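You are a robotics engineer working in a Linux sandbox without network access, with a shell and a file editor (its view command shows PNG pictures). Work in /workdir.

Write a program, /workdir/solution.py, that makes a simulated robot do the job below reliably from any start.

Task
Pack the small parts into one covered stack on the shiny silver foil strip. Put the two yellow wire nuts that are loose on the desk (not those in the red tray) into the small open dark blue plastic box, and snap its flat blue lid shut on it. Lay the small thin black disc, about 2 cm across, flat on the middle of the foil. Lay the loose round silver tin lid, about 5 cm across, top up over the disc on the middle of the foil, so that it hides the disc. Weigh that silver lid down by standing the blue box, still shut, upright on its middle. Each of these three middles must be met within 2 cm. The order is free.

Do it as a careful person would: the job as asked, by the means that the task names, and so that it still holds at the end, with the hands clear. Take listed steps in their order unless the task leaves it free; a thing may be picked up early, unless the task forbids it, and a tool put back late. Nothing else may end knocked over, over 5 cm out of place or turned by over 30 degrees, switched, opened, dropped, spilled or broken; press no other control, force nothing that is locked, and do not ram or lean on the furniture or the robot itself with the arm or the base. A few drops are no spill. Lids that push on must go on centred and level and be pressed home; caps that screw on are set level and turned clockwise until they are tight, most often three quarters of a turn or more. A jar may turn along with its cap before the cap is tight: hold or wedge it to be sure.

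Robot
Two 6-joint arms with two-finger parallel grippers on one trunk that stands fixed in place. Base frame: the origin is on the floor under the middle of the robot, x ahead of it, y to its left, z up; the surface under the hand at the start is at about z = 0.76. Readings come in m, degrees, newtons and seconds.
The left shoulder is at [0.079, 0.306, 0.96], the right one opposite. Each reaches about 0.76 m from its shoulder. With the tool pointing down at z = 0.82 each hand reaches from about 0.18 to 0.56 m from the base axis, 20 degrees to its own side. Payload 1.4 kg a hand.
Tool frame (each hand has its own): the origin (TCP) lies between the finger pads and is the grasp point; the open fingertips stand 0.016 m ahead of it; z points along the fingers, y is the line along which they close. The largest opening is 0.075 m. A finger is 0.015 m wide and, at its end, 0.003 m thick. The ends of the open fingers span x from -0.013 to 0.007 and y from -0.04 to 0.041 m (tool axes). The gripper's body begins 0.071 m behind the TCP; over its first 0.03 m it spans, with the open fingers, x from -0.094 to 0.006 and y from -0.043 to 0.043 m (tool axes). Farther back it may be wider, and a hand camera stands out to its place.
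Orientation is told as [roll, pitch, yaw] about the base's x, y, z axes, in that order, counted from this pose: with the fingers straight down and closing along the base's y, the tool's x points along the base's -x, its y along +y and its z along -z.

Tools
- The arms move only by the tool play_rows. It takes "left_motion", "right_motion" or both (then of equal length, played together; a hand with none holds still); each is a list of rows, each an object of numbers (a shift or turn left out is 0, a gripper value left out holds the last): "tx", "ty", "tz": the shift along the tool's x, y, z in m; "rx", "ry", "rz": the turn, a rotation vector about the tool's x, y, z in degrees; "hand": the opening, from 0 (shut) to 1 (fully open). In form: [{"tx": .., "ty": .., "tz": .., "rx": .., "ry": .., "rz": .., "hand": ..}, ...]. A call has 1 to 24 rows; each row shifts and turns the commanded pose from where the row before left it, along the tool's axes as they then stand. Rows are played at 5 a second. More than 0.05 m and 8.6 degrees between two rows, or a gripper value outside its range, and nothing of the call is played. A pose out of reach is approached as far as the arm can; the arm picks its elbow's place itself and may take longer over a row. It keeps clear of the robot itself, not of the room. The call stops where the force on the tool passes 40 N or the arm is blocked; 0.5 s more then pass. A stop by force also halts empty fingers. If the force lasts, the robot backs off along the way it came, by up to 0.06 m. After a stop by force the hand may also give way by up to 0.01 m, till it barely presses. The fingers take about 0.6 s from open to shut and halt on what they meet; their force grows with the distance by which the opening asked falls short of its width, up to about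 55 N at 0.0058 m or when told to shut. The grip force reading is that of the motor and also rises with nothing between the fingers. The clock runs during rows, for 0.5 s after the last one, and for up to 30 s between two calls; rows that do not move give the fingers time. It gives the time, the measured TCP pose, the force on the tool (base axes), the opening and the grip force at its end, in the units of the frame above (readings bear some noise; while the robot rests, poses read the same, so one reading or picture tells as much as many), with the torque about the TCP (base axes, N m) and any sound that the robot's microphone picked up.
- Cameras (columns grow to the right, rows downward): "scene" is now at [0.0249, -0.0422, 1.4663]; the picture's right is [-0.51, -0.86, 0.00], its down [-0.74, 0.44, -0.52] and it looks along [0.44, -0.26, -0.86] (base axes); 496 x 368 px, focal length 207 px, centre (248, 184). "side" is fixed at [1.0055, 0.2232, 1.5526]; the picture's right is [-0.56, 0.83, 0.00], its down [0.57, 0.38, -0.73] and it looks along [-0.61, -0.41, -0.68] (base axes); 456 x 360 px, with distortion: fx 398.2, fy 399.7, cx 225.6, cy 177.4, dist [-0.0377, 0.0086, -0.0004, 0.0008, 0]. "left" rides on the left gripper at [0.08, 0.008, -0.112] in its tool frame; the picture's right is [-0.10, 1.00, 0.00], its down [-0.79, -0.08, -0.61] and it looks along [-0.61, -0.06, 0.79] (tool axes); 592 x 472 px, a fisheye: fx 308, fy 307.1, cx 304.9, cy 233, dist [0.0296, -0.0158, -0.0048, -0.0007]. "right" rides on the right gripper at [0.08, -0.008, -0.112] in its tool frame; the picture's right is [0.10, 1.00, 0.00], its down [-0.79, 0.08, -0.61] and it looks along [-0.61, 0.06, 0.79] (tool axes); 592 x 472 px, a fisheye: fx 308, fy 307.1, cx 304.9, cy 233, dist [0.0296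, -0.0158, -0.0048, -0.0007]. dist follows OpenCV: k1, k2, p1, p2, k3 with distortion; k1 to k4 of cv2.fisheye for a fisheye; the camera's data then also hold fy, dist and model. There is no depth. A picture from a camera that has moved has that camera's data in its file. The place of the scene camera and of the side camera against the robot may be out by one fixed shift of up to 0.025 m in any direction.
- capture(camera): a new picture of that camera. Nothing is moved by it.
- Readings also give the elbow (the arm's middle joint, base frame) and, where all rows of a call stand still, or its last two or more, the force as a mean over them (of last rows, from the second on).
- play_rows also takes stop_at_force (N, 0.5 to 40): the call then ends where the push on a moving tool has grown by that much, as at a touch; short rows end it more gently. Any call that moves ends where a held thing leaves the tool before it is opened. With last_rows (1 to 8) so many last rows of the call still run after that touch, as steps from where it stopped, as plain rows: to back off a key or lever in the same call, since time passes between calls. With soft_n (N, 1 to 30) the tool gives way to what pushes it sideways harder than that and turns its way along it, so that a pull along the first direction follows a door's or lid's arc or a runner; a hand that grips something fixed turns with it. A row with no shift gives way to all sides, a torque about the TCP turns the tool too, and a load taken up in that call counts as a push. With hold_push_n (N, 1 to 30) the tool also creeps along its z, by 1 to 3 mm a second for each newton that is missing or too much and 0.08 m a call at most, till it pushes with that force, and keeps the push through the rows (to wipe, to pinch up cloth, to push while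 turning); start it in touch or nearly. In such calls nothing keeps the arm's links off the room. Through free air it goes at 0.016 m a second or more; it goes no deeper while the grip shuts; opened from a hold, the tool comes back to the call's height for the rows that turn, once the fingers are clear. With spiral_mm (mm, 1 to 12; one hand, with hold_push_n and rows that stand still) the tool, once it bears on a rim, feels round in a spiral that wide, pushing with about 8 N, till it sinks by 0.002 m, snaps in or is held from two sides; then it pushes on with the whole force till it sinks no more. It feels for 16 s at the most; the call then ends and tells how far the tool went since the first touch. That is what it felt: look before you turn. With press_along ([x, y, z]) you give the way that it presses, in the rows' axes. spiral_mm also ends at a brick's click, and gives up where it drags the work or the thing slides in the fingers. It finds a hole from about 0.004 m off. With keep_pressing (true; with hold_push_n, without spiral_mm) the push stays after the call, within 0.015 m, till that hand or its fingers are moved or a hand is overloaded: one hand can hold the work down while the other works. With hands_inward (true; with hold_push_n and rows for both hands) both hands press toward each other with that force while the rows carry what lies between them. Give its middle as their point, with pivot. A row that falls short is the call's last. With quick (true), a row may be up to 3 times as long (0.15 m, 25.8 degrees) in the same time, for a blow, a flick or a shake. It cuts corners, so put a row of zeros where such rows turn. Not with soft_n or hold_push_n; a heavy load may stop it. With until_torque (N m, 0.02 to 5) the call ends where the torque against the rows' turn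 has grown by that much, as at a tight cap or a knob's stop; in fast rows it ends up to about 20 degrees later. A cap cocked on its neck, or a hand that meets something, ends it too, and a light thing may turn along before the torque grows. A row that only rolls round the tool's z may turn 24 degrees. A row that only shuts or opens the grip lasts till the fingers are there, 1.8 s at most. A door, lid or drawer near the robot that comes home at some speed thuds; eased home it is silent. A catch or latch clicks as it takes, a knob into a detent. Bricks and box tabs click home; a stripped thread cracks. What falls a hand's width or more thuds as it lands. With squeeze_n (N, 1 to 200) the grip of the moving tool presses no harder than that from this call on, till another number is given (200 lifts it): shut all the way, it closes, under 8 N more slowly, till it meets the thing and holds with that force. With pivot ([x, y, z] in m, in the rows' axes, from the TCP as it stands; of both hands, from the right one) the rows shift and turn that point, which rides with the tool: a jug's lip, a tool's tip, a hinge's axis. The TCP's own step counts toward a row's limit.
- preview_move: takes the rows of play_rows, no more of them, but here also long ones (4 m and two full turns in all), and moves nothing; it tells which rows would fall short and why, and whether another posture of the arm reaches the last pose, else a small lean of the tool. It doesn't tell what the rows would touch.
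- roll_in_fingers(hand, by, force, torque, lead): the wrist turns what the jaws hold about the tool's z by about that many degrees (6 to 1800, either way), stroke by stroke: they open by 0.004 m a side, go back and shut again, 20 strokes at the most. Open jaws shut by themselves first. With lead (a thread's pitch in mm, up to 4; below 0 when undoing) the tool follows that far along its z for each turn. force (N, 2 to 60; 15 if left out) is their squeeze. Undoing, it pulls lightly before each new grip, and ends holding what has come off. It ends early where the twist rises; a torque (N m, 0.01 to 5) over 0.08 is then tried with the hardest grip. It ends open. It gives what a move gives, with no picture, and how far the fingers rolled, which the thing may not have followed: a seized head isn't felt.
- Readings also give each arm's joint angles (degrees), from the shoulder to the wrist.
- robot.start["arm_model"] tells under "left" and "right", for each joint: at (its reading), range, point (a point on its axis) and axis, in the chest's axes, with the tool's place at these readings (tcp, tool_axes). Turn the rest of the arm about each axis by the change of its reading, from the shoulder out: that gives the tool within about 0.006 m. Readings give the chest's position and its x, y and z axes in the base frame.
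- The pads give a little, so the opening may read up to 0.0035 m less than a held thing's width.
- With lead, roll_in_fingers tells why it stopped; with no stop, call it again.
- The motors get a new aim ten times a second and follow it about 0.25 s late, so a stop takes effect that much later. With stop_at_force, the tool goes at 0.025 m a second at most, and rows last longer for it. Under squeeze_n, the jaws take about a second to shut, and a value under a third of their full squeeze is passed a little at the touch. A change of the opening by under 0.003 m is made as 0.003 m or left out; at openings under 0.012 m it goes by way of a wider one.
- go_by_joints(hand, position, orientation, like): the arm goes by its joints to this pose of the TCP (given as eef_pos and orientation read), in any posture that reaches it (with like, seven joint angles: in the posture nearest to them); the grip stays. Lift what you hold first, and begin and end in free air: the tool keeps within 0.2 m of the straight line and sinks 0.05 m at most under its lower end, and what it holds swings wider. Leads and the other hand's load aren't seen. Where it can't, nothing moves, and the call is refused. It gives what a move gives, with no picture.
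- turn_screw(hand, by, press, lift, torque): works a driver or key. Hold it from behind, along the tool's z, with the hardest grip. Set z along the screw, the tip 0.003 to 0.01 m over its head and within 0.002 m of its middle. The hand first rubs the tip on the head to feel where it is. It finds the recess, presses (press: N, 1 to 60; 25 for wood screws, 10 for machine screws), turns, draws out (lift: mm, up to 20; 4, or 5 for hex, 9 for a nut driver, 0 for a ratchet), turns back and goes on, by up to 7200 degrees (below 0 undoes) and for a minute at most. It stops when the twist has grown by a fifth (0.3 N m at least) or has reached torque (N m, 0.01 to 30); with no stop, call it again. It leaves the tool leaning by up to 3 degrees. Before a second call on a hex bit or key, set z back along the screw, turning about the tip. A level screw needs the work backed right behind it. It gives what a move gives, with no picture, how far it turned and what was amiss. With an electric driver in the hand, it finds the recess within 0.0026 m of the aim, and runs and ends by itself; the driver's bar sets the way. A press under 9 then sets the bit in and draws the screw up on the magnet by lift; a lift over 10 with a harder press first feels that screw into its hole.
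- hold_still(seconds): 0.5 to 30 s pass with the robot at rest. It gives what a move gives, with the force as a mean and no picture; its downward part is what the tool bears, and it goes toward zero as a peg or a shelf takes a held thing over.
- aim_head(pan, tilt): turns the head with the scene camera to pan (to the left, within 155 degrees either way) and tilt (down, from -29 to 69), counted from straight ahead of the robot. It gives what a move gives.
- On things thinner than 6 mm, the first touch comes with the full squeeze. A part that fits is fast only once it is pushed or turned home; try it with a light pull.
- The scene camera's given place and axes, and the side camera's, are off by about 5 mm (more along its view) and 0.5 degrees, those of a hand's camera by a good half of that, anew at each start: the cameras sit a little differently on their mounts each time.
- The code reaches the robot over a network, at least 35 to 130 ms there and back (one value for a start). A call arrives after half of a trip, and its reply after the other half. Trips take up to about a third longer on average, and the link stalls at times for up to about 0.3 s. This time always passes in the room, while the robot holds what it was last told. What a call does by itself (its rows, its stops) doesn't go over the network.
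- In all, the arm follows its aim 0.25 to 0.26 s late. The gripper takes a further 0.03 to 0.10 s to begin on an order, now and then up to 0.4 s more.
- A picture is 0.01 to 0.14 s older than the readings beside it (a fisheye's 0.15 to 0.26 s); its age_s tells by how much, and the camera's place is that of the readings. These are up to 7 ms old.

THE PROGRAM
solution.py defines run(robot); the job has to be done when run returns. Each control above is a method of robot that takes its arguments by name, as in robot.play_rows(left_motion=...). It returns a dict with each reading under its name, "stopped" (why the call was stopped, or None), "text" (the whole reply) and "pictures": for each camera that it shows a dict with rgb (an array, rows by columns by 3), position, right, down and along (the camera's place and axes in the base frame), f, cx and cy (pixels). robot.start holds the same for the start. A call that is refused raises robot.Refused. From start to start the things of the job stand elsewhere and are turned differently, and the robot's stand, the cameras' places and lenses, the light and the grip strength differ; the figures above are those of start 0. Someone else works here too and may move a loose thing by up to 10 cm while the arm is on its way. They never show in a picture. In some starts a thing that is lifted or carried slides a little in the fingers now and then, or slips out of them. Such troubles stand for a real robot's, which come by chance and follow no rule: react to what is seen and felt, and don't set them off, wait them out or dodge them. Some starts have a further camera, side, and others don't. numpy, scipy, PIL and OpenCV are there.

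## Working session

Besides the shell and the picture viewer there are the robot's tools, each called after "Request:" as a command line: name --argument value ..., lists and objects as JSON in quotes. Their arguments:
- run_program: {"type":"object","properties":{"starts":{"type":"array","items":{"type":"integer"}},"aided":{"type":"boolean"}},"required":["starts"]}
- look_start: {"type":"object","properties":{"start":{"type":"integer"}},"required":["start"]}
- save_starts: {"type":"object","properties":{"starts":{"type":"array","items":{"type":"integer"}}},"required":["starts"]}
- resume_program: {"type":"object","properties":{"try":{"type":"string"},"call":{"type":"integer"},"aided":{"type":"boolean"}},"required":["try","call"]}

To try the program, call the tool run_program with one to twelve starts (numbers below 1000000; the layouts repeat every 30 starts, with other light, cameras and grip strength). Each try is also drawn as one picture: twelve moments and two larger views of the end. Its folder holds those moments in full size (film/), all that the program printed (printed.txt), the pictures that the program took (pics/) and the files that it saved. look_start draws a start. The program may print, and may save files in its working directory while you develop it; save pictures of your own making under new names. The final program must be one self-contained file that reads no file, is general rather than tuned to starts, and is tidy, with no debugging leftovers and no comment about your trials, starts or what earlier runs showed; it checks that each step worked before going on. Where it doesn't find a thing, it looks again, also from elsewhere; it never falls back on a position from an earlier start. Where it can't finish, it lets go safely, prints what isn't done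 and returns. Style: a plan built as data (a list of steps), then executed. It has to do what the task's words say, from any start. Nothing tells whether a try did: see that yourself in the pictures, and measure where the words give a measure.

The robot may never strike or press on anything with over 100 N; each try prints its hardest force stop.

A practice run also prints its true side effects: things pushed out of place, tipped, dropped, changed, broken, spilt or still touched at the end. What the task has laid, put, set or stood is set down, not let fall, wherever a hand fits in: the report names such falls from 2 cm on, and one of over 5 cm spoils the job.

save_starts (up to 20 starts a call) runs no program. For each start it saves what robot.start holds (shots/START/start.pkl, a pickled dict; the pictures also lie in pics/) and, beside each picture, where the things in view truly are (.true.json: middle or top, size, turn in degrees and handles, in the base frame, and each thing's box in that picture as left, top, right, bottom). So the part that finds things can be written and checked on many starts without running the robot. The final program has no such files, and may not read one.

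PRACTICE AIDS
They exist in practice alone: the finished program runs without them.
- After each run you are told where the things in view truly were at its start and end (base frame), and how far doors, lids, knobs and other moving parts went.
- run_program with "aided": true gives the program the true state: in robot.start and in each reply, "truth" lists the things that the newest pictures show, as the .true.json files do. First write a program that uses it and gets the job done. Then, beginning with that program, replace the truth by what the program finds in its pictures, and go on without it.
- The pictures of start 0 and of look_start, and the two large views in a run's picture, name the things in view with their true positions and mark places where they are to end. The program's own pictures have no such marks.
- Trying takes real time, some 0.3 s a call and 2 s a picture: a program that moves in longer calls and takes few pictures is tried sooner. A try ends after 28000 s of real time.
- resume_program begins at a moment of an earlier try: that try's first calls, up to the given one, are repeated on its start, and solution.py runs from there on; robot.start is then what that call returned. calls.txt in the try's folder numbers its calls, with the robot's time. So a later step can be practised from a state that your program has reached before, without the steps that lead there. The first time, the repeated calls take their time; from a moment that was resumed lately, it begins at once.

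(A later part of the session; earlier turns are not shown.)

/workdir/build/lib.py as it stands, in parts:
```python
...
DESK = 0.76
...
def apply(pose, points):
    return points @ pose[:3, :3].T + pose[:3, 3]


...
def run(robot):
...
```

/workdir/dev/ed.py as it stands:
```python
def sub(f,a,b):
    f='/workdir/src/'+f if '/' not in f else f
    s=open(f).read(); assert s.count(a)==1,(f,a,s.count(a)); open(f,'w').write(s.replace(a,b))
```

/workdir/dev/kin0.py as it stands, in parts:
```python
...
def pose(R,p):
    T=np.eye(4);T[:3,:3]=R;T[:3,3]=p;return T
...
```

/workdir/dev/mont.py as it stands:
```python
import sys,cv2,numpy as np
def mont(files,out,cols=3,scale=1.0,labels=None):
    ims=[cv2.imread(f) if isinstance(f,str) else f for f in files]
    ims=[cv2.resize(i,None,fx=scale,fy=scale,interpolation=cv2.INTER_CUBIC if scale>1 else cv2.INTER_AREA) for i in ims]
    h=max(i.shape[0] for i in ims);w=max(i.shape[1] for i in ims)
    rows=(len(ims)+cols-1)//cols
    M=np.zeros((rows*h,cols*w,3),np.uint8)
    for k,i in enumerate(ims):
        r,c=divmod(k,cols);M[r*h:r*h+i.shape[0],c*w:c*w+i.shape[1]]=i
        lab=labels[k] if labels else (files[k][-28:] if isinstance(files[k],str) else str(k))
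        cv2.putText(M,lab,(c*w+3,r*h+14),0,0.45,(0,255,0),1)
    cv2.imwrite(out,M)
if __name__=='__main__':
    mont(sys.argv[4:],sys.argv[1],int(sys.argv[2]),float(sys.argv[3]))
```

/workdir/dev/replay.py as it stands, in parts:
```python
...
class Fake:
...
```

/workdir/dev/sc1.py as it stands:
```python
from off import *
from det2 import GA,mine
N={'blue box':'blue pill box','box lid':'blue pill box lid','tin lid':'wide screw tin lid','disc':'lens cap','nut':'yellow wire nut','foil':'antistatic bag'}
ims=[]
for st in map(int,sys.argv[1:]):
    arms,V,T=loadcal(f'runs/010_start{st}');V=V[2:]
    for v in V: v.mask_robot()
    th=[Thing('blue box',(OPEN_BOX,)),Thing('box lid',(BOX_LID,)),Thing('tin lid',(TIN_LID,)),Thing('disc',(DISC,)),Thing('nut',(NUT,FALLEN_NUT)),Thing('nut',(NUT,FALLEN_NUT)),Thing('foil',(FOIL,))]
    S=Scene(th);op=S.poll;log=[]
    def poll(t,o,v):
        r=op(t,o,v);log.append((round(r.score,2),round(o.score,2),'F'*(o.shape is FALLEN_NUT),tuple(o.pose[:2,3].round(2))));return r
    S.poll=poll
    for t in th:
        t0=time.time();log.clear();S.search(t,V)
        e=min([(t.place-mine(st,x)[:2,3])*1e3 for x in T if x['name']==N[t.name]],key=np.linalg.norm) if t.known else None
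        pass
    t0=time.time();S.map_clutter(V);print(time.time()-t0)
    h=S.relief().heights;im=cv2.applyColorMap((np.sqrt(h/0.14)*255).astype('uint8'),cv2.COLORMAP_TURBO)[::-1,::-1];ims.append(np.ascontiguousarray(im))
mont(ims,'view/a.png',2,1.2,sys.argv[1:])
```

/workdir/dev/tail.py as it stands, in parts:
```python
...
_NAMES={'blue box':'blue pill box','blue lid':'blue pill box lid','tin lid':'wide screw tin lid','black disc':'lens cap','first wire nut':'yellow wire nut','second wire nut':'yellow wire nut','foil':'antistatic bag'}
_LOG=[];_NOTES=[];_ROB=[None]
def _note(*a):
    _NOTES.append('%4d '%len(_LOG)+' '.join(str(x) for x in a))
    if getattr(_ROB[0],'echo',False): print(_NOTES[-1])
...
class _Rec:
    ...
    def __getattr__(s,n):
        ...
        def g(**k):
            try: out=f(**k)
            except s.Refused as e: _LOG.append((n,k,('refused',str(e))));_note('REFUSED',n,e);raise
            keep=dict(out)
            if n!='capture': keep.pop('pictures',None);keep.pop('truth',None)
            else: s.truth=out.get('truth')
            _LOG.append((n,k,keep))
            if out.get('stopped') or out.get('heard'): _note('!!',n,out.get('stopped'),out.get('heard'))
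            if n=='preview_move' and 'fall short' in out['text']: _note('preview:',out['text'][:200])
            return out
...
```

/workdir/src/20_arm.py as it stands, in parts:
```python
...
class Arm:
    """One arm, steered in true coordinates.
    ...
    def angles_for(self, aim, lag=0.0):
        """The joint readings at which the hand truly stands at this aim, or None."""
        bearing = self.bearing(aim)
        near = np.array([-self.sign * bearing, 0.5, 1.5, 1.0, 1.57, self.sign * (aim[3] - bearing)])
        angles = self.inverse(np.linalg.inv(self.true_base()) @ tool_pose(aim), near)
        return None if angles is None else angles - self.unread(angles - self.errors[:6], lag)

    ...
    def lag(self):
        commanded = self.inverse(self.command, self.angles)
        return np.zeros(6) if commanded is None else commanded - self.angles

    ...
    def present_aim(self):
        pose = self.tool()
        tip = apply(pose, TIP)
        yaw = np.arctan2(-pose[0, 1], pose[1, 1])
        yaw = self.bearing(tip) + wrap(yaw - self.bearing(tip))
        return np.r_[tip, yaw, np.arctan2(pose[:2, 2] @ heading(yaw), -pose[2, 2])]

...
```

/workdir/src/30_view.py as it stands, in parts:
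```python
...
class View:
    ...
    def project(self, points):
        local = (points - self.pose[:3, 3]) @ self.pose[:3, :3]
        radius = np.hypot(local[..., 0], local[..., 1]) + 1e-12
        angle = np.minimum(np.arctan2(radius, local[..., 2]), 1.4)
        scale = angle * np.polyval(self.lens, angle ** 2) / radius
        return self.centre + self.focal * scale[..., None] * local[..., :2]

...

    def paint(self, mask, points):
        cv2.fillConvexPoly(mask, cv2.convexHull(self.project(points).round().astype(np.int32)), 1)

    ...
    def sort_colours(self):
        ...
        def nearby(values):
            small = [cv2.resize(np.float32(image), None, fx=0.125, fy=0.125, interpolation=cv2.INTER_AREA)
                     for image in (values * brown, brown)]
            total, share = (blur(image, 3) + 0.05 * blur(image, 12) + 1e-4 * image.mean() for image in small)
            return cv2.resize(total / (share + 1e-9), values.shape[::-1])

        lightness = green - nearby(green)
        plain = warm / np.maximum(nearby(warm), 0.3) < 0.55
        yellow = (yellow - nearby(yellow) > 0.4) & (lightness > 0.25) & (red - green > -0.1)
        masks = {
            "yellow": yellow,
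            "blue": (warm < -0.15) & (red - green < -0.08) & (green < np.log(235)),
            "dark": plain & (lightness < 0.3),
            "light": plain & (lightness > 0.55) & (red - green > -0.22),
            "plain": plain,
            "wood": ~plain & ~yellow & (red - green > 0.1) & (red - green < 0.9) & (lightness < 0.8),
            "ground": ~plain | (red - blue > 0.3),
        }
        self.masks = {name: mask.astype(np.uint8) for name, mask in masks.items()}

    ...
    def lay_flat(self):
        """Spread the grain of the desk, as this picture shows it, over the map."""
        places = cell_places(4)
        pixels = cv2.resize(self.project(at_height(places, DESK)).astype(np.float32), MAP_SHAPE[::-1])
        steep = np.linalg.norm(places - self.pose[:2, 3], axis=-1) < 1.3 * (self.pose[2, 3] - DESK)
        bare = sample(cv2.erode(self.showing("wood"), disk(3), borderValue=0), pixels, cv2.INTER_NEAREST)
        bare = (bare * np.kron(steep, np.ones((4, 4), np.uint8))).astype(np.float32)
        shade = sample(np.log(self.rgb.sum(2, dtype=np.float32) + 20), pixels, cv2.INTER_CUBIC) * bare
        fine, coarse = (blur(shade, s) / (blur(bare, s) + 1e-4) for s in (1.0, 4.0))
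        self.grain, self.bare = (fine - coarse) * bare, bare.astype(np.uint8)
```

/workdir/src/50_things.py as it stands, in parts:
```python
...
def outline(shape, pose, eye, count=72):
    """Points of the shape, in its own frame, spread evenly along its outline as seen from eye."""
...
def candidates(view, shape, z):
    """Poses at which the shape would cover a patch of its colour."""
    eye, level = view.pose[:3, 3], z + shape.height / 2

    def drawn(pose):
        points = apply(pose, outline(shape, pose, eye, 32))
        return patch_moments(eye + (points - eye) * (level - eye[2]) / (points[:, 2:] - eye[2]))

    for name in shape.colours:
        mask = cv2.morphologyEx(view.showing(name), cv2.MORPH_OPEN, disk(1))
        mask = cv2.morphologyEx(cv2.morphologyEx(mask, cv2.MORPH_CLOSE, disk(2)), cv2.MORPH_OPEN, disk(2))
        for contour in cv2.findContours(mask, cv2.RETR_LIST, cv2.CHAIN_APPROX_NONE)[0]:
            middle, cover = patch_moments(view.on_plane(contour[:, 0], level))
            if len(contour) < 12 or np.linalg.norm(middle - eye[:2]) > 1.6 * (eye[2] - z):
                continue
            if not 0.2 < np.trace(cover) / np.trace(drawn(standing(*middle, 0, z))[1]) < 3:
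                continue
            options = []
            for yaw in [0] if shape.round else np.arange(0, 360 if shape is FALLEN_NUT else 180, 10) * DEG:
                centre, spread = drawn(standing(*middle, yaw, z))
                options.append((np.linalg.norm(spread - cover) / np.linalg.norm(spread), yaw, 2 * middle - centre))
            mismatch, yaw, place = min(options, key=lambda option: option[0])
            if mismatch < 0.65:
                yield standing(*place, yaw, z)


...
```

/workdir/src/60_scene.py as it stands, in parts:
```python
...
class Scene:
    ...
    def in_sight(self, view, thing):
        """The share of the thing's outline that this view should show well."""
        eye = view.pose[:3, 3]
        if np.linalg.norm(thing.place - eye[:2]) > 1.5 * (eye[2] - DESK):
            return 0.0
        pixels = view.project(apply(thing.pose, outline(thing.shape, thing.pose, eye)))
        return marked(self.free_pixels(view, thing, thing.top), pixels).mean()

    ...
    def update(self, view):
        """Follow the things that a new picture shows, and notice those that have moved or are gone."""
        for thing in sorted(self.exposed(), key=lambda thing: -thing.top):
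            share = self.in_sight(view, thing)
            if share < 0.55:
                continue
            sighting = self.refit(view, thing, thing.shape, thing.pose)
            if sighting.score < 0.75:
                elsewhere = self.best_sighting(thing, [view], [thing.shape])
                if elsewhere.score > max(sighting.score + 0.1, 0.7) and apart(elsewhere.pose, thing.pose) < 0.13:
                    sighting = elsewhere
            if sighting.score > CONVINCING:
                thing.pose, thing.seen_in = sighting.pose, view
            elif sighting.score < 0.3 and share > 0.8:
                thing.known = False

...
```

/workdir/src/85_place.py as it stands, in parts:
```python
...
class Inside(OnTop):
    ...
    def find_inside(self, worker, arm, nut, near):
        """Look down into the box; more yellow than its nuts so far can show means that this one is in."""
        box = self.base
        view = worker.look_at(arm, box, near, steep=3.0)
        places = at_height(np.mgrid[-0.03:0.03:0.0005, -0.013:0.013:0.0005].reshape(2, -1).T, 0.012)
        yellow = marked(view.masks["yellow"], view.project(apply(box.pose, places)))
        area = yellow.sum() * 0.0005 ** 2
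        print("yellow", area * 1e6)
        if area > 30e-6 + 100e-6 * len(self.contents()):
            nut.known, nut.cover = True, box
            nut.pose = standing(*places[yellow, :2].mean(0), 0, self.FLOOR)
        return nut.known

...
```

View /workdir/view/a.png

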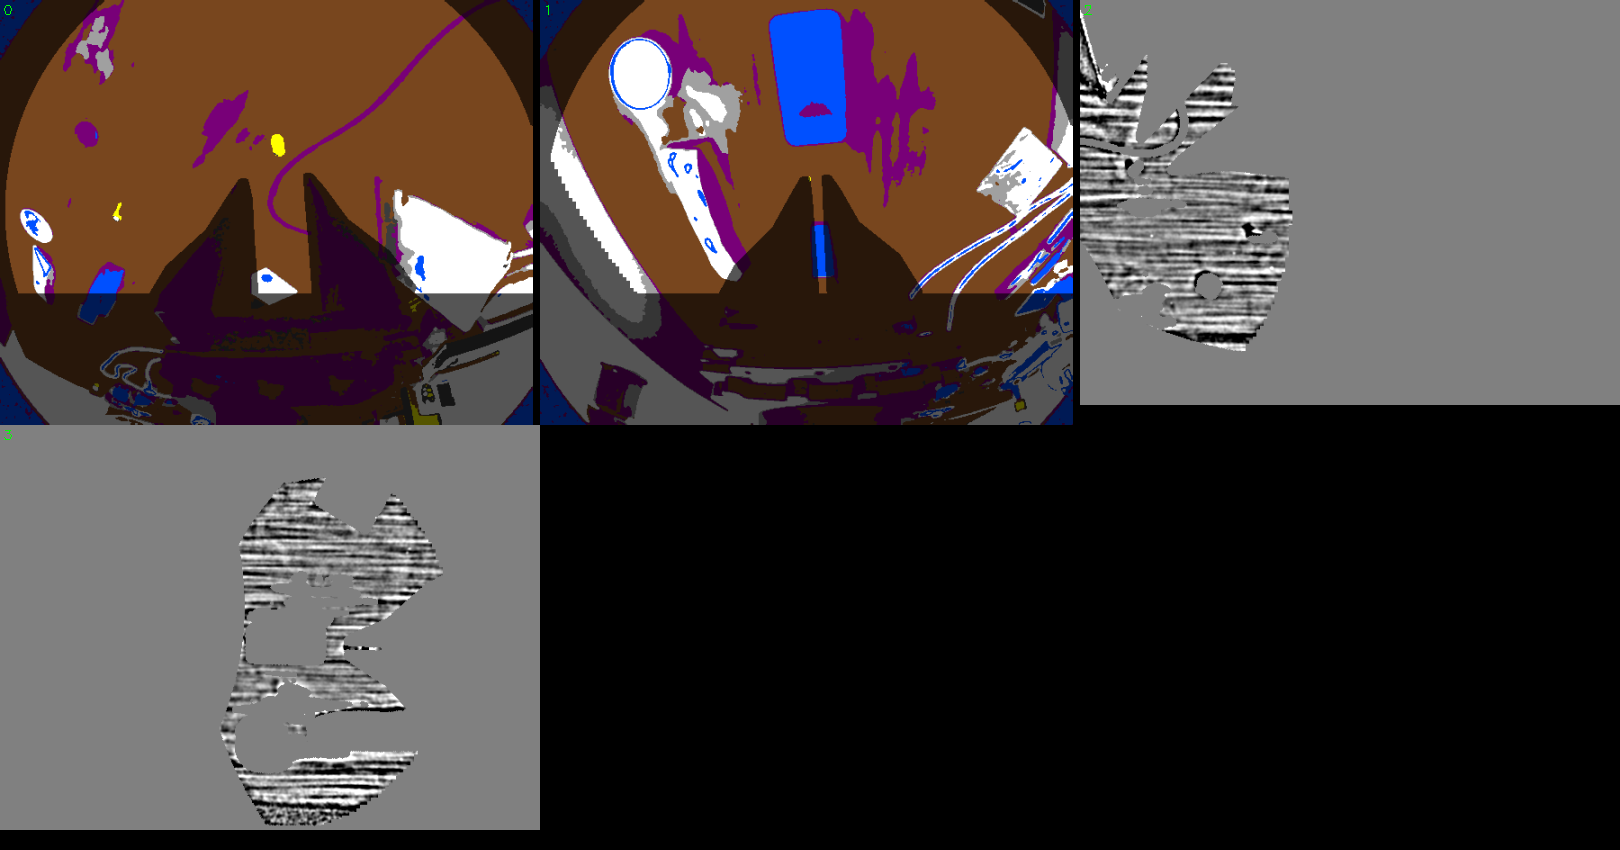

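```bash
cd /workdir; python3 - <<'E'
import sys;sys.path.insert(0,'dev')
from ed import sub
sub('30_view.py','''(yellow - nearby(yellow) > 0.4) & (lightness > 0.25) & (red - green > -0.1)''','''(yellow - nearby(yellow) > 0.4) & (lightness > -0.2) & (red - green > -0.1)''')
sub('30_view.py','''            "plain": plain,
''','''            "plain": plain,
            "warm": (red - blue > 0.4) & (lightness > -1),
''')
sub('85_place.py','view.masks["yellow"]','view.masks["warm"]')
sub('85_place.py','''        print("yellow", area * 1e6)
''','''        _note("yellow", area * 1e6)
''')
sub('60_scene.py','''sighting.score < 0.3 and share > 0.8:''','''sighting.score < 0.3 and share > 0.8 and view.slant(thing.place) < 1:''')
sub('60_scene.py','''        eye = view.pose[:3, 3]
        if np.linalg.norm(thing.place - eye[:2]) > 1.5 * (eye[2] - DESK):
            return 0.0
        pixels = view.project(apply(thing.pose, outline(thing.shape, thing.pose, eye)))''','''        if view.slant(thing.place) > 1.5:
            return 0.0
        pixels = view.project(apply(thing.pose, outline(thing.shape, thing.pose, view.pose[:3, 3])))''')
sub('30_view.py','''    def paint(self''','''    def slant(self, places):
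        """The tangent of the angle from the vertical at which these places of the desk are seen."""
        return np.linalg.norm(places - self.pose[:2, 3], axis=-1) / (self.pose[2, 3] - DESK)

    def paint(self''')
sub('30_view.py','steep = np.linalg.norm(places - self.pose[:2, 3], axis=-1) < 1.3 * (self.pose[2, 3] - DESK)','steep = self.slant(places) < 1.3')
sub('50_things.py','np.linalg.norm(middle - eye[:2]) > 1.6 * (eye[2] - z)','view.slant(middle) > 1.6')
sub('/workdir/dev/tail.py','''            try: out=f(**k)''','''            if len(_LOG)>_CAP: raise KeyboardInterrupt('cap')
            try: out=f(**k)''')
sub('/workdir/dev/tail.py','_LOG=[];','_CAP=330;_LOG=[];')
E
./mk.sh dev/tail.py; python3 dev/sc1.py 0 1 >/dev/null
```

```text
1657 solution.py
```

Request:
run_program --starts '[2,0]' --aided true

```text
start 2: the program ran to its end; ended at 561 s after 331 calls; force stops 0; side effects: blue box is still touched; picture: runs/014_start2/film.png
truly, at the start (base frame, m): yellow wire nut middle [0.378, 0.223, 0.769], turned 170.0 degrees; blue pill box middle [0.328, -0.029, 0.781], turned -90.0 degrees; yellow wire nut middle [0.308, 0.09, 0.769], turned -122.0 degrees; lens cap middle [0.253, 0.14, 0.763], turned -18.0 degrees; antistatic bag middle [0.234, -0.14, 0.767], its own corners [[0.213, -0.066, 0.761], [0.217, -0.214, 0.76], [0.254, -0.212, 0.771], [0.25, -0.067, 0.774]], 100% lying open; wide screw tin lid middle [0.22, -0.01, 0.765], turned -90.0 degrees; blue pill box lid middle [0.32, -0.18, 0.763], turned -90.0 degrees; black patch cable middle [0.433, 0.291, 0.763]; loyalty card middle [0.474, 0.064, 0.76], turned -101.0 degrees; desk display middle [0.516, 0.245, 0.81], turned -34.0 degrees; plastic vial middle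 [0.513, 0.158, 0.764], turned -86.0 degrees; screw bag middle [0.495, -0.111, 0.765], its own corners [[0.448, -0.125, 0.765], [0.509, -0.158, 0.764], [0.54, -0.099, 0.765], [0.481, -0.067, 0.766]], 100% lying open; white dimmer knob middle [0.542, -0.024, 0.814], turned to -0.0 degrees (shut 0.0, open 300.0); white dimmer middle [0.542, -0.024, 0.793], turned -82.0 degrees; narrow screw tin lid middle [0.25, 0.45, 0.793], turned -90.0 degrees; white metal box middle [0.543, -0.032, 0.78], turned -82.0 degrees
truly, at the end (base frame, m): yellow wire nut middle [0.319, 0.203, 0.927], turned 169.0 degrees; blue pill box middle [0.296, 0.198, 0.935], turned 1.0 degrees; yellow wire nut middle [0.308, 0.09, 0.769], turned -122.0 degrees; lens cap middle [0.253, 0.14, 0.763], turned -18.0 degrees; antistatic bag middle [0.234, -0.14, 0.767], its own corners [[0.213, -0.066, 0.761], [0.217, -0.214, 0.76], [0.254, -0.212, 0.771], [0.25, -0.067, 0.774]], 100% lying open; wide screw tin lid middle [0.22, -0.01, 0.765], turned -90.0 degrees; black patch cable middle [0.433, 0.291, 0.763]; extension cord middle [0.47, -0.403, 0.764]; desk display middle [0.516, 0.245, 0.81], turned -34.0 degrees; narrow screw tin lid middle [0.25, 0.45, 0.793], turned -90.0 degrees; blue pill box lid middle [0.32, -0.18, 0.763], turned -90.0 degrees; plastic vial middle [0.513, 0.158, 0.764], turned -86.0 degrees; loyalty card middle [0.474, 0.064, 0.76], turned -101.0 degrees; narrow screw tin middle [0.25, 0.45, 0.777], turned -90.0 degrees; wide screw tin middle [0.353, 0.463, 0.779], turned -48.0 degrees; extension cord middle [0.51, -0.266, 0.766]
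truly, parts that move: white dimmer knob turns from 0 (shut) to 300 (open) degrees: -0 at the start, -0 to -0 on the way, -0 at the end; clamp strap slides from 2 (shut) to 0 (open) mm: 0.1 at the start, 0.1 to 0.1 on the way, 0.1 at the end; second plate screw turns from 1080 (shut) to 0 (open) degrees: 1080 at the start, 1080 to 1080 on the way, 1080 at the end; near clamp screw turns from 720 (shut) to 0 (open) degrees: 0 at the start, 0 to 0 on the way, 0 at the end; first plate screw turns from 1080 (shut) to 0 (open) degrees: 1080 at the start, 1080 to 1080 on the way, 1080 at the end
Setback: the blue box is not where it was
Setback: the blue box was not found
Setback: the blue box was not found
CRASH    view = self.picture(arm)
  File "solution.py", line 1187, in picture
    self.views[arm] = View(arm, self.robot.capture(camera=arm.side)["pictures"][arm.side])
                                ~~~~~~~~~~~~~~~~~~^^^^^^^^^^^^^^^^^
  File "solution.py", line 1605, in g
    if len(_LOG)>_CAP: raise KeyboardInterrupt('cap')
                       ^^^^^^^^^^^^^^^^^^^^^^^^^^^^^^
KeyboardInterrupt: cap

start 0: the program ran to its end; ended at 542 s after 331 calls; force stops 0; side effects: blue box is still touched; picture: runs/014_start0/film.png
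truly, at the start (base frame, m): yellow wire nut middle [0.392, 0.072, 0.769], turned -41.0 degrees; blue pill box middle [0.376, -0.158, 0.781], turned -135.0 degrees; yellow wire nut middle [0.291, -0.127, 0.769], turned -74.0 degrees; lens cap middle [0.326, -0.078, 0.763], turned -115.0 degrees; antistatic bag middle [0.208, -0.123, 0.767], its own corners [[0.245, -0.056, 0.761], [0.144, -0.163, 0.76], [0.171, -0.188, 0.771], [0.271, -0.083, 0.774]], 100% lying open; wide screw tin lid middle [0.29, -0.021, 0.765], turned -135.0 degrees; blue pill box lid middle [0.24, -0.212, 0.763], turned -135.0 degrees; extension cord middle [0.314, -0.408, 0.766]; screw bag middle [0.413, -0.287, 0.765], its own corners [[0.37, -0.264, 0.765], [0.389, -0.33, 0.764], [0.453, -0.31, 0.765], [0.434, -0.246, 0.766]], 100% lying open; mounting screw middle [0.41, -0.3, 0.762], turned -27.0 degrees; mounting screw middle [0.413, -0.29, 0.763], turned -32.0 degrees; mounting screw middle [0.417, -0.28, 0.763], turned -39.0 degrees; long screwdriver middle [0.427, -0.385, 0.771], turned 22.0 degrees; clamp strap middle [0.467, -0.313, 0.785], slid to 0.0001 (shut 0.002, open 0.0); white dimmer knob middle [0.508, -0.259, 0.814], turned to -0.0 degrees (shut 0.0, open 300.0); wire stripper middle [0.421, -0.422, 0.765], turned 23.0 degrees
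truly, at the end (base frame, m): yellow wire nut middle [0.249, -0.046, 0.908], turned -166.0 degrees; blue pill box middle [0.225, -0.039, 0.916], turned 180.0 degrees; yellow wire nut middle [0.245, -0.036, 0.903], turned 107.0 degrees; lens cap middle [0.326, -0.078, 0.763], turned -115.0 degrees; antistatic bag middle [0.208, -0.123, 0.767], its own corners [[0.245, -0.056, 0.761], [0.144, -0.163, 0.76], [0.171, -0.188, 0.771], [0.271, -0.083, 0.774]], 100% lying open; wide screw tin lid middle [0.29, -0.021, 0.765], turned -135.0 degrees; blue pill box lid middle [0.24, -0.212, 0.763], turned -135.0 degrees; wide screw tin middle [0.456, 0.238, 0.779], turned 149.0 degrees; screw bag middle [0.413, -0.287, 0.765], its own corners [[0.37, -0.264, 0.765], [0.389, -0.33, 0.764], [0.453, -0.31, 0.765], [0.434, -0.246, 0.766]], 100% lying open; loyalty card middle [0.522, -0.148, 0.76], turned -146.0 degrees; white dimmer knob middle [0.508, -0.259, 0.814], turned to -0.0 degrees (shut 0.0, open 300.0); second plate screw middle [0.533, -0.226, 0.806], turned to 1080.0 degrees (shut 1080.0, open 0.0); white dimmer middle [0.508, -0.259, 0.793], turned -127.0 degrees; white metal box middle [0.503, -0.265, 0.78], turned -127.0 degrees; clamp strap middle [0.467, -0.313, 0.785], slid to 0.0001 (shut 0.002, open 0.0); extension cord middle [0.314, -0.408, 0.766]
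truly, parts that move: clamp strap slides from 2 (shut) to 0 (open) mm: 0.1 at the start, 0.1 to 0.1 on the way, 0.1 at the end; white dimmer knob turns from 0 (shut) to 300 (open) degrees: -0 at the start, -0 to -0 on the way, -0 at the end; wire stripper handle turns from 0 (shut) to 18 (open) degrees: 0 at the start, 0 to 0 on the way, 0 at the end; spinner wheel turns from 0 (shut) to 360 (open) degrees: -0 at the start, -0 to -0 on the way, -0 at the end; second plate screw turns from 1080 (shut) to 0 (open) degrees: 1080 at the start, 1080 to 1080 on the way, 1080 at the end; first plate screw turns from 1080 (shut) to 0 (open) degrees: 1080 at the start, 1080 to 1080 on the way, 1080 at the end; near clamp screw turns from 720 (shut) to 0 (open) degrees: 0 at the start, 0 to 0 on the way, 0 at the end; far clamp screw turns from 720 (shut) to 0 (open) degrees: 0 at the start, 0 to 0 on the way, 0 at the end
Setback: the second wire nut has moved
Setback: the blue box is not where it was
Setback: the blue box was not found
Setback: the blue box was not found
CRASH    view = self.picture(arm)
  File "solution.py", line 1187, in picture
    self.views[arm] = View(arm, self.robot.capture(camera=arm.side)["pictures"][arm.side])
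                                ~~~~~~~~~~~~~~~~~~^^^^^^^^^^^^^^^^^
  File "solution.py", line 1605, in g
    if len(_LOG)>_CAP: raise KeyboardInterrupt('cap')
                       ^^^^^^^^^^^^^^^^^^^^^^^^^^^^^^
KeyboardInterrupt: cap
```

```bash
cd /workdir; sed -n 10,32p runs/014_start2/notes.txt | grep -v -E "mine" | cut -c1-130; sed -n 10,62p runs/014_start0/notes.txt | grep -v -E "mine" | cut -c1-150
```

```text
  71 grip 0.031 -> 0.0306
  73 PLAN first wire nut Inside ('left', '[380 223 769][-15 0]', 0.011, 0.0)
  76 look left [380 223 820][-15 0] slack [-0.4 -0.3 -0.0] [-0.00 0.03 -0.02] disc:0.87 first:0.98 second:0.9
  76      truth wire nut[378 223 769]y170.0t0 pill box[328 -29 781]y-90.0t0 wire nut[308 90 769]y-122.0t0 lens cap[253 140 763]y-1
  78 lowered err [0.6 0.5 -0.7] [-0.05 -0.07] F [0.3, -0.1, 2.3]
  79 grip 0 -> 0.0081
  79 release [328 -11 788][-90 0] 2.2
  83 look left [328 -84 810][-90 0] slack [0.1 0.1 -0.2] [0.03 -0.02 -0.01] box:0.94 lid:0.94 foil:0.89
  83      truth wire nut[328 -86 812]y95.0t1 pill box[328 -29 781]y-90.0t0 wire nut[308 90 769]y-122.0t0 lens cap[253 140 763]y-18
  83 release [328 -11 788][-91 0] 2.2
  87 settled 2 [-0.04 0.22 0.25] [-0.10 -0.00]
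  88 lowered err [-0.2 0.2 -1.0] [-0.07 0.14] F [-0.7, 1.3, 1.7]
  89 grip 0.0122 -> 0.0121
  93 look left [327 -84 820][-91 0] slack [0.1 -0.1 -0.2] [-0.01 -0.01 0.03] box:0.0? lid:0.96 foil:0.89
  93      truth wire nut[327 -86 807]y96.0t0 pill box[328 -104 815]y-91.0t0 wire nut[308 90 769]y-122.0t0 lens cap[253 140 763]y-1
  93 RECOVER <run_path>.Setback: the blue box is not where it was
  95 grip 0.075 -> 0.0132
  98 look left [355 -42 870][-25 0] slack [0.0 0.1 -0.1] [0.06 0.05 -0.09] lid:0.95 second:0.92 foil:0.85
  98      truth wire nut[357 -42 855]y161.0t0 pill box[373 -49 863]y-25.0t0 wire nut[308 90 769]y-122.0t0 lens cap[253 140 763]y-1
  71 grip 0.031 -> 0.0312
  73 PLAN first wire nut Inside ('right', '[392 72 769][150 0]', 0.011, 0.6)
  77 look right [392 72 820][150 0] slack [-0.0 -0.1 -0.4] [0.02 -0.02 -0.04] lid:0.98 disc:0.95 first:0.97 second:0.96
  77      truth wire nut[392 72 769]y-41.0t0 pill box[376 -158 781]y-135.0t0 wire nut[291 -127 769]y-74.0t0 lens cap[326 -78 763]y-115.0t0 atic bag[20
  79 lowered err [-1.0 1.1 -0.6] [0.17 -0.01] F [3.4, 3.6, 1.3]
  80 grip 0 -> 0.0086
  80 release [362 -171 788][45 0] 2.1
  84 look right [414 -120 798][45 0] slack [-0.1 -0.4 -0.3] [-0.03 0.02 -0.02] box:0.96 lid:0.9 disc:0.95 second:0.88
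  84      truth wire nut[417 -119 800]y-147.0t1 pill box[376 -158 781]y-135.0t0 wire nut[291 -127 769]y-74.0t0 lens cap[326 -78 763]y-115.0t0 atic bag
  84 release [362 -171 788][45 0] 2.1
  92 settled 6 [1.44 -0.27 -0.48] [0.28 0.19]
  93 lowered err [0.7 -0.6 -1.0] [-0.12 -0.05] F [-0.2, -1.0, 1.5]
  94 grip 0.0122 -> 0.0125
  98 look right [414 -120 820][45 0] slack [-0.2 0.1 -0.1] [-0.09 -0.00 -0.06] box:0.92 lid:0.95 disc:0.97 second:0.87
  98      truth wire nut[363 -172 773]y-147.0t0 pill box[376 -159 781]y-135.0t0 wire nut[291 -127 769]y-74.0t0 lens cap[326 -78 763]y-115.0t0 atic bag
  98 yellow 104.75
  99 grip 0.031 -> 0.0304
 101 PLAN second wire nut Inside ('right', '[290 -126 769][30 0]', 0.011, 0.0)
 104 look right [290 -126 820][30 0] slack [-0.1 -0.0 -0.1] [-0.03 0.02 -0.05] box:0.88 lid:0.88 lid:0.86 second:0.0 foil:0.95
 104      truth wire nut[363 -172 773]y-147.0t0 pill box[376 -159 781]y-135.0t0 wire nut[296 -227 769]y-78.0t0 lens cap[326 -78 763]y-115.0t0 atic bag
 104 RECOVER <run_path>.Setback: the second wire nut has moved
 107 PLAN second wire nut Inside ('right', '[294 -226 769][15 0]', 0.011, 0.0)
 110 look right [294 -226 820][15 0] slack [-0.2 0.1 -0.1] [0.00 0.04 -0.04] lid:0.78 lid:0.86 disc:0.93 second:0.98 foil:0.81
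 110      truth wire nut[363 -172 773]y-147.0t0 pill box[376 -159 781]y-135.0t0 wire nut[296 -227 769]y-78.0t0 lens cap[326 -78 763]y-115.0t0 atic bag
 112 lowered err [-2.7 -1.3 -3.2] [0.14 -0.78] F [-0.6, -1.2, 0.7]
 113 grip 0 -> 0.0086
 113 release [381 -152 788][45 0] 2.1
 117 look right [396 -138 820][45 0] slack [-0.1 0.1 0.1] [-0.04 -0.02 0.02] box:0.85 lid:0.92 disc:0.95
 117      truth wire nut[363 -172 773]y-147.0t0 pill box[376 -159 781]y-135.0t0 wire nut[398 -135 823]y-49.0t1 lens cap[326 -78 763]y-115.0t0 atic bag
 117 release [381 -152 788][45 0] 2.1
 120 settled 2 [-0.47 -0.04 -0.41] [-0.06 0.12]
 121 lowered err [0.4 0.5 -0.1] [-0.11 0.23] F [-1.1, -0.4, 2.1]
 122 grip 0.0122 -> 0.0125
 126 look right [414 -120 820][45 0] slack [-0.0 0.2 -0.1] [-0.04 -0.01 0.02] box:0.02? lid:0.95 disc:0.95
 126      truth wire nut[397 -140 806]y-147.0t1 pill box[409 -127 815]y-135.0t1 wire nut[418 -119 807]y-48.0t1 lens cap[326 -78 763]y-115.0t0 atic bag
 126 RECOVER <run_path>.Setback: the blue box is not where it was
 128 grip 0.075 -> 0.0135
 131 look right [404 -152 870][12 0] slack [-0.2 -0.4 -0.4] [-0.03 0.04 -0.05] lid:0.96 disc:0.99
 131      truth wire nut[378 -159 854]y180.0t1 pill box[396 -155 863]y-168.0t1 wire nut[407 -152 855]y-81.0t1 lens cap[326 -78 763]y-115.0t0 atic bag[
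 134 look right [382 -140 870][67 0] slack [-0.5 -0.2 0.0] [-0.06 0.05 0.07] lid:0.84 lid:0.98 disc:0.97 foil:0.88
 134      truth wire nut[373 -164 855]y-125.0t1 pill box[379 -147 863]y-113.0t1 wire nut[384 -136 855]y-26.0t1 lens cap[326 -78 763]y-115.0t0 atic bag
 137 look right [389 -172 870][-43 0] slack [-0.5 0.0 -0.1] [0.03 0.07 -0.09] lid:0.87
 137      truth wire nut[371 -156 855]y125.0t1 pill box[384 -168 863]y137.0t1 wire nut[393 -176 855]y-136.0t1 lens cap[326 -78 763]y-115.0t0 atic bag[
```

```bash
cd /workdir; cat > dev/d3.py <<'E'
from replay import *
np.set_printoptions(precision=2)
D=S.DEG
op=S.Arm.play
def play(a,poses):
    q0=a.angles.copy();l0=a.lag();op(a,poses);i=S._LOG.__len__()
    if lo<=i<=hi:
        print(i,len(poses),'moved',(a.angles-q0)/D,'lag',a.lag()/D,'todo',(a.angles_for(a.aim,a.lag())-a.angles)/D,'err',(a.present_aim()-a.aim)[:3]*1e3)
S.Arm.play=play
lo,hi=map(int,sys.argv[2:4])
import io,contextlib
f=Fake(sys.argv[1],hi+1);S._note=lambda *a:None
try: S.run(f)
except End as e: print(e)
E
python3 dev/d3.py runs/014_start0 74 122
```

```text
75 32 moved [ 74.49  57.93 -54.72  -2.61  -1.62 -80.02] lag [ 0.25  0.44 -0.06 -0.05  0.23 -0.06] todo [ 0.09 -0.06  0.22 -0.28  0.41  0.27] err [-0.56  0.16  0.13]
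78 2 moved [ 0.13 -0.05  0.62 -0.73  0.27  0.33] lag [ 0.18 -0.55  0.17  0.01  0.48  0.29] todo [-0.05 -0.14 -0.32  0.44  0.18  0.01] err [-0.73  0.64 -2.66]
79 6 moved [ 0.06  2.6   6.5  -9.33  0.16  0.06] lag [ 0.04  0.81 -0.24  0.27  0.35  0.3 ] todo [-0.16  0.31 -0.74  0.73  0.02  0.01] err [-1.04  1.05 -0.6 ]
81 2 moved [-0.09 -0.11 -1.63  2.33 -0.39 -0.41] lag [ 0.1  -1.7   0.35 -0.25 -0.12  0.09] todo [ 0.05 -0.9   0.63 -0.49  0.14  0.27] err [-0.88 -1.19 -4.94]
82 23 moved [-24.35 -15.3   23.86  -9.01   0.61  81.37] lag [-0.31 -1.38  1.02 -0.34  0.09  0.39] todo [-0.15 -0.58  0.52  0.07 -0.21  0.09] err [ 1.5   1.12 -2.12]
85 3 moved [-0.29 -1.94 -1.97  4.21 -0.53 -0.09] lag [-0.08 -1.22  0.04  0.05 -0.08  0.43] todo [ 0.23 -0.42  0.32 -0.17  0.26  0.18] err [ 0.47 -0.77 -1.58]
86 6 moved [ -2.83 -14.64  24.23 -10.05   0.49  -3.23] lag [-0.31 -0.86  0.49 -0.08  0.17 -0.21] todo [-0.14 -0.06 -0.01  0.35 -0.12  0.09] err [ 1.03  0.93 -0.59]
87 2 moved [-0.24 -0.    0.06  0.6  -0.26  0.17] lag [-0.22 -0.92  0.41 -0.06 -0.24  0.25] todo [ 0.09 -0.06 -0.07 -0.25  0.04  0.01] err [-1.4  -1.13 -0.4 ]
88 2 moved [ 0.31 -0.06 -0.64 -0.24  0.14  0.11] lag [ 0.22 -0.93  0.34 -0.36  0.25  0.15] todo [ 0.12 -0.    0.56 -0.02  0.01 -0.11] err [3.34 0.94 1.84]
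89 2 moved [ 0.24  0.02  0.24 -0.21  0.13 -0.26] lag [ 0.1  -0.95  0.73 -0.18  0.13 -0.16] todo [-0.2  -0.03  0.33  0.18 -0.14  0.09] err [2.33 1.84 0.83]
90 2 moved [-0.34 -0.16  0.59  0.13 -0.3  -0.04] lag [-0.21 -0.82  0.46  0.24 -0.22  0.44] todo [-0.12  0.13 -0.26  0.09  0.06  0.2 ] err [-1.16  0.26 -0.2 ]
91 2 moved [-0.04  0.35 -0.41  0.2   0.16  0.46] lag [-0.29  0.24 -0.07  0.13  0.26  0.18] todo [-0.08 -0.16  0.15 -0.12  0.02 -0.27] err [-0.29  0.61 -0.32]
92 2 moved [-0.19 -0.12  0.08 -0.36 -0.06 -0.7 ] lag [-0.17 -0.74  0.47 -0.13  0.33  0.12] todo [ 0.14 -0.1   0.07  0.22  0.07  0.42] err [ 1.44 -0.27 -0.48]
93 4 moved [ 0.33  3.76  2.65 -6.11  0.02  0.43] lag [ 0.2   0.23  0.66 -0.38  0.36  0.34] todo [ 0.16 -0.27  0.16  0.04  0.05  0.04] err [ 0.73 -0.56 -1.01]
95 5 moved [ 0.01 -4.74 -4.03  8.69  0.19 -0.09] lag [ 0.1  -1.11 -0.13  0.34  0.21  0.24] todo [ 0.03 -0.31  0.15  0.14 -0.13  0.09] err [ 1.08 -0.25 -1.24]
96 6 moved [  3.36  15.23 -22.51   7.01  -0.24   3.26] lag [ 0.1   0.42 -0.18  0.41 -0.28  0.32] todo [-0.14 -0.08  0.1   0.21 -0.05  0.02] err [ 0.75  1.36 -0.34]
102 8 moved [  6.84 -21.37  34.61 -13.02  -0.51  21.54] lag [ 0.55 -1.13  0.8  -0.52 -0.01  0.74] todo [ 0.39 -0.33  0.3  -0.1   0.38  0.44] err [ 1.2  -0.46 -0.54]
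Setback: the second wire nut has moved
105 2 moved [ 0.31 -1.29 -0.97  2.07  0.6   0.11] lag [ 0.18 -0.94 -0.09  0.24  0.14  0.56] todo [ 0.04 -0.14  0.19  0.04 -0.17  0.3 ] err [ 1.41 -0.15 -0.11]
108 7 moved [-19.06  -6.78  12.17  -5.46   0.04  -3.86] lag [-0.1  -0.82  0.48 -0.08  0.15  0.07] todo [ 0.14 -0.02 -0.02  0.35 -0.01  0.42] err [ 1.56 -0.51 -0.38]
111 2 moved [ 0.13 -0.19  0.07  0.32 -0.09  0.03] lag [ 0.21 -0.7   0.43  0.27  0.24  0.68] todo [ 0.24  0.11 -0.06  0.08  0.11  0.39] err [ 0.47 -0.88  0.24]
112 6 moved [  0.24   8.63   4.32 -12.06   0.13   0.25] lag [ 0.22 -0.19  0.4  -0.36  0.25  0.5 ] todo [ 0.05 -0.75 -0.1   0.06 -0.02  0.2 ] err [-2.73 -1.31 -3.25]
114 2 moved [ 0.12 -1.97 -1.04  2.3   0.08  0.11] lag [ 0.17 -1.07  0.04  0.2   0.11  0.23] todo [-0.04 -0.27  0.32  0.   -0.12 -0.07] err [ 1.51  0.31 -0.31]
115 14 moved [ 10.07  17.68 -39.96  22.14  -0.51 -19.33] lag [-0.21  0.4  -0.18  0.25  0.2  -0.41] todo [-0.05 -0.1   0.1   0.05  0.31 -0.11] err [-0.15  1.48 -0.38]
118 3 moved [-0.85 -3.65  6.36 -2.51  0.09 -1.15] lag [-0.21 -1.21  0.81 -0.54  0.53 -0.18] todo [-0.05 -0.41  0.31 -0.12  0.23  0.12] err [-0.06  1.02 -1.38]
119 2 moved [-0.06 -0.49  0.58 -0.43  0.29  0.14] lag [-0.2  -1.14  0.53 -0.22  0.47  0.3 ] todo [ 0.01  0.08 -0.28  0.31 -0.06  0.06] err [-0.02 -0.34 -0.66]
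120 2 moved [-0.   -0.01  0.04  0.08 -0.28  0.09] lag [-0.19  0.54 -0.54  0.43 -0.18  0.26] todo [ 0.03  0.14 -0.32  0.28  0.1  -0.04] err [-0.47 -0.04 -0.41]
121 4 moved [ 0.15  3.34  2.51 -5.98  0.05  0.05] lag [-0.02  0.55  0.42 -0.19  0.24  0.14] todo [ 0.05  0.05 -0.08  0.23  0.16 -0.06] err [ 0.41  0.47 -0.14]
end of log
```

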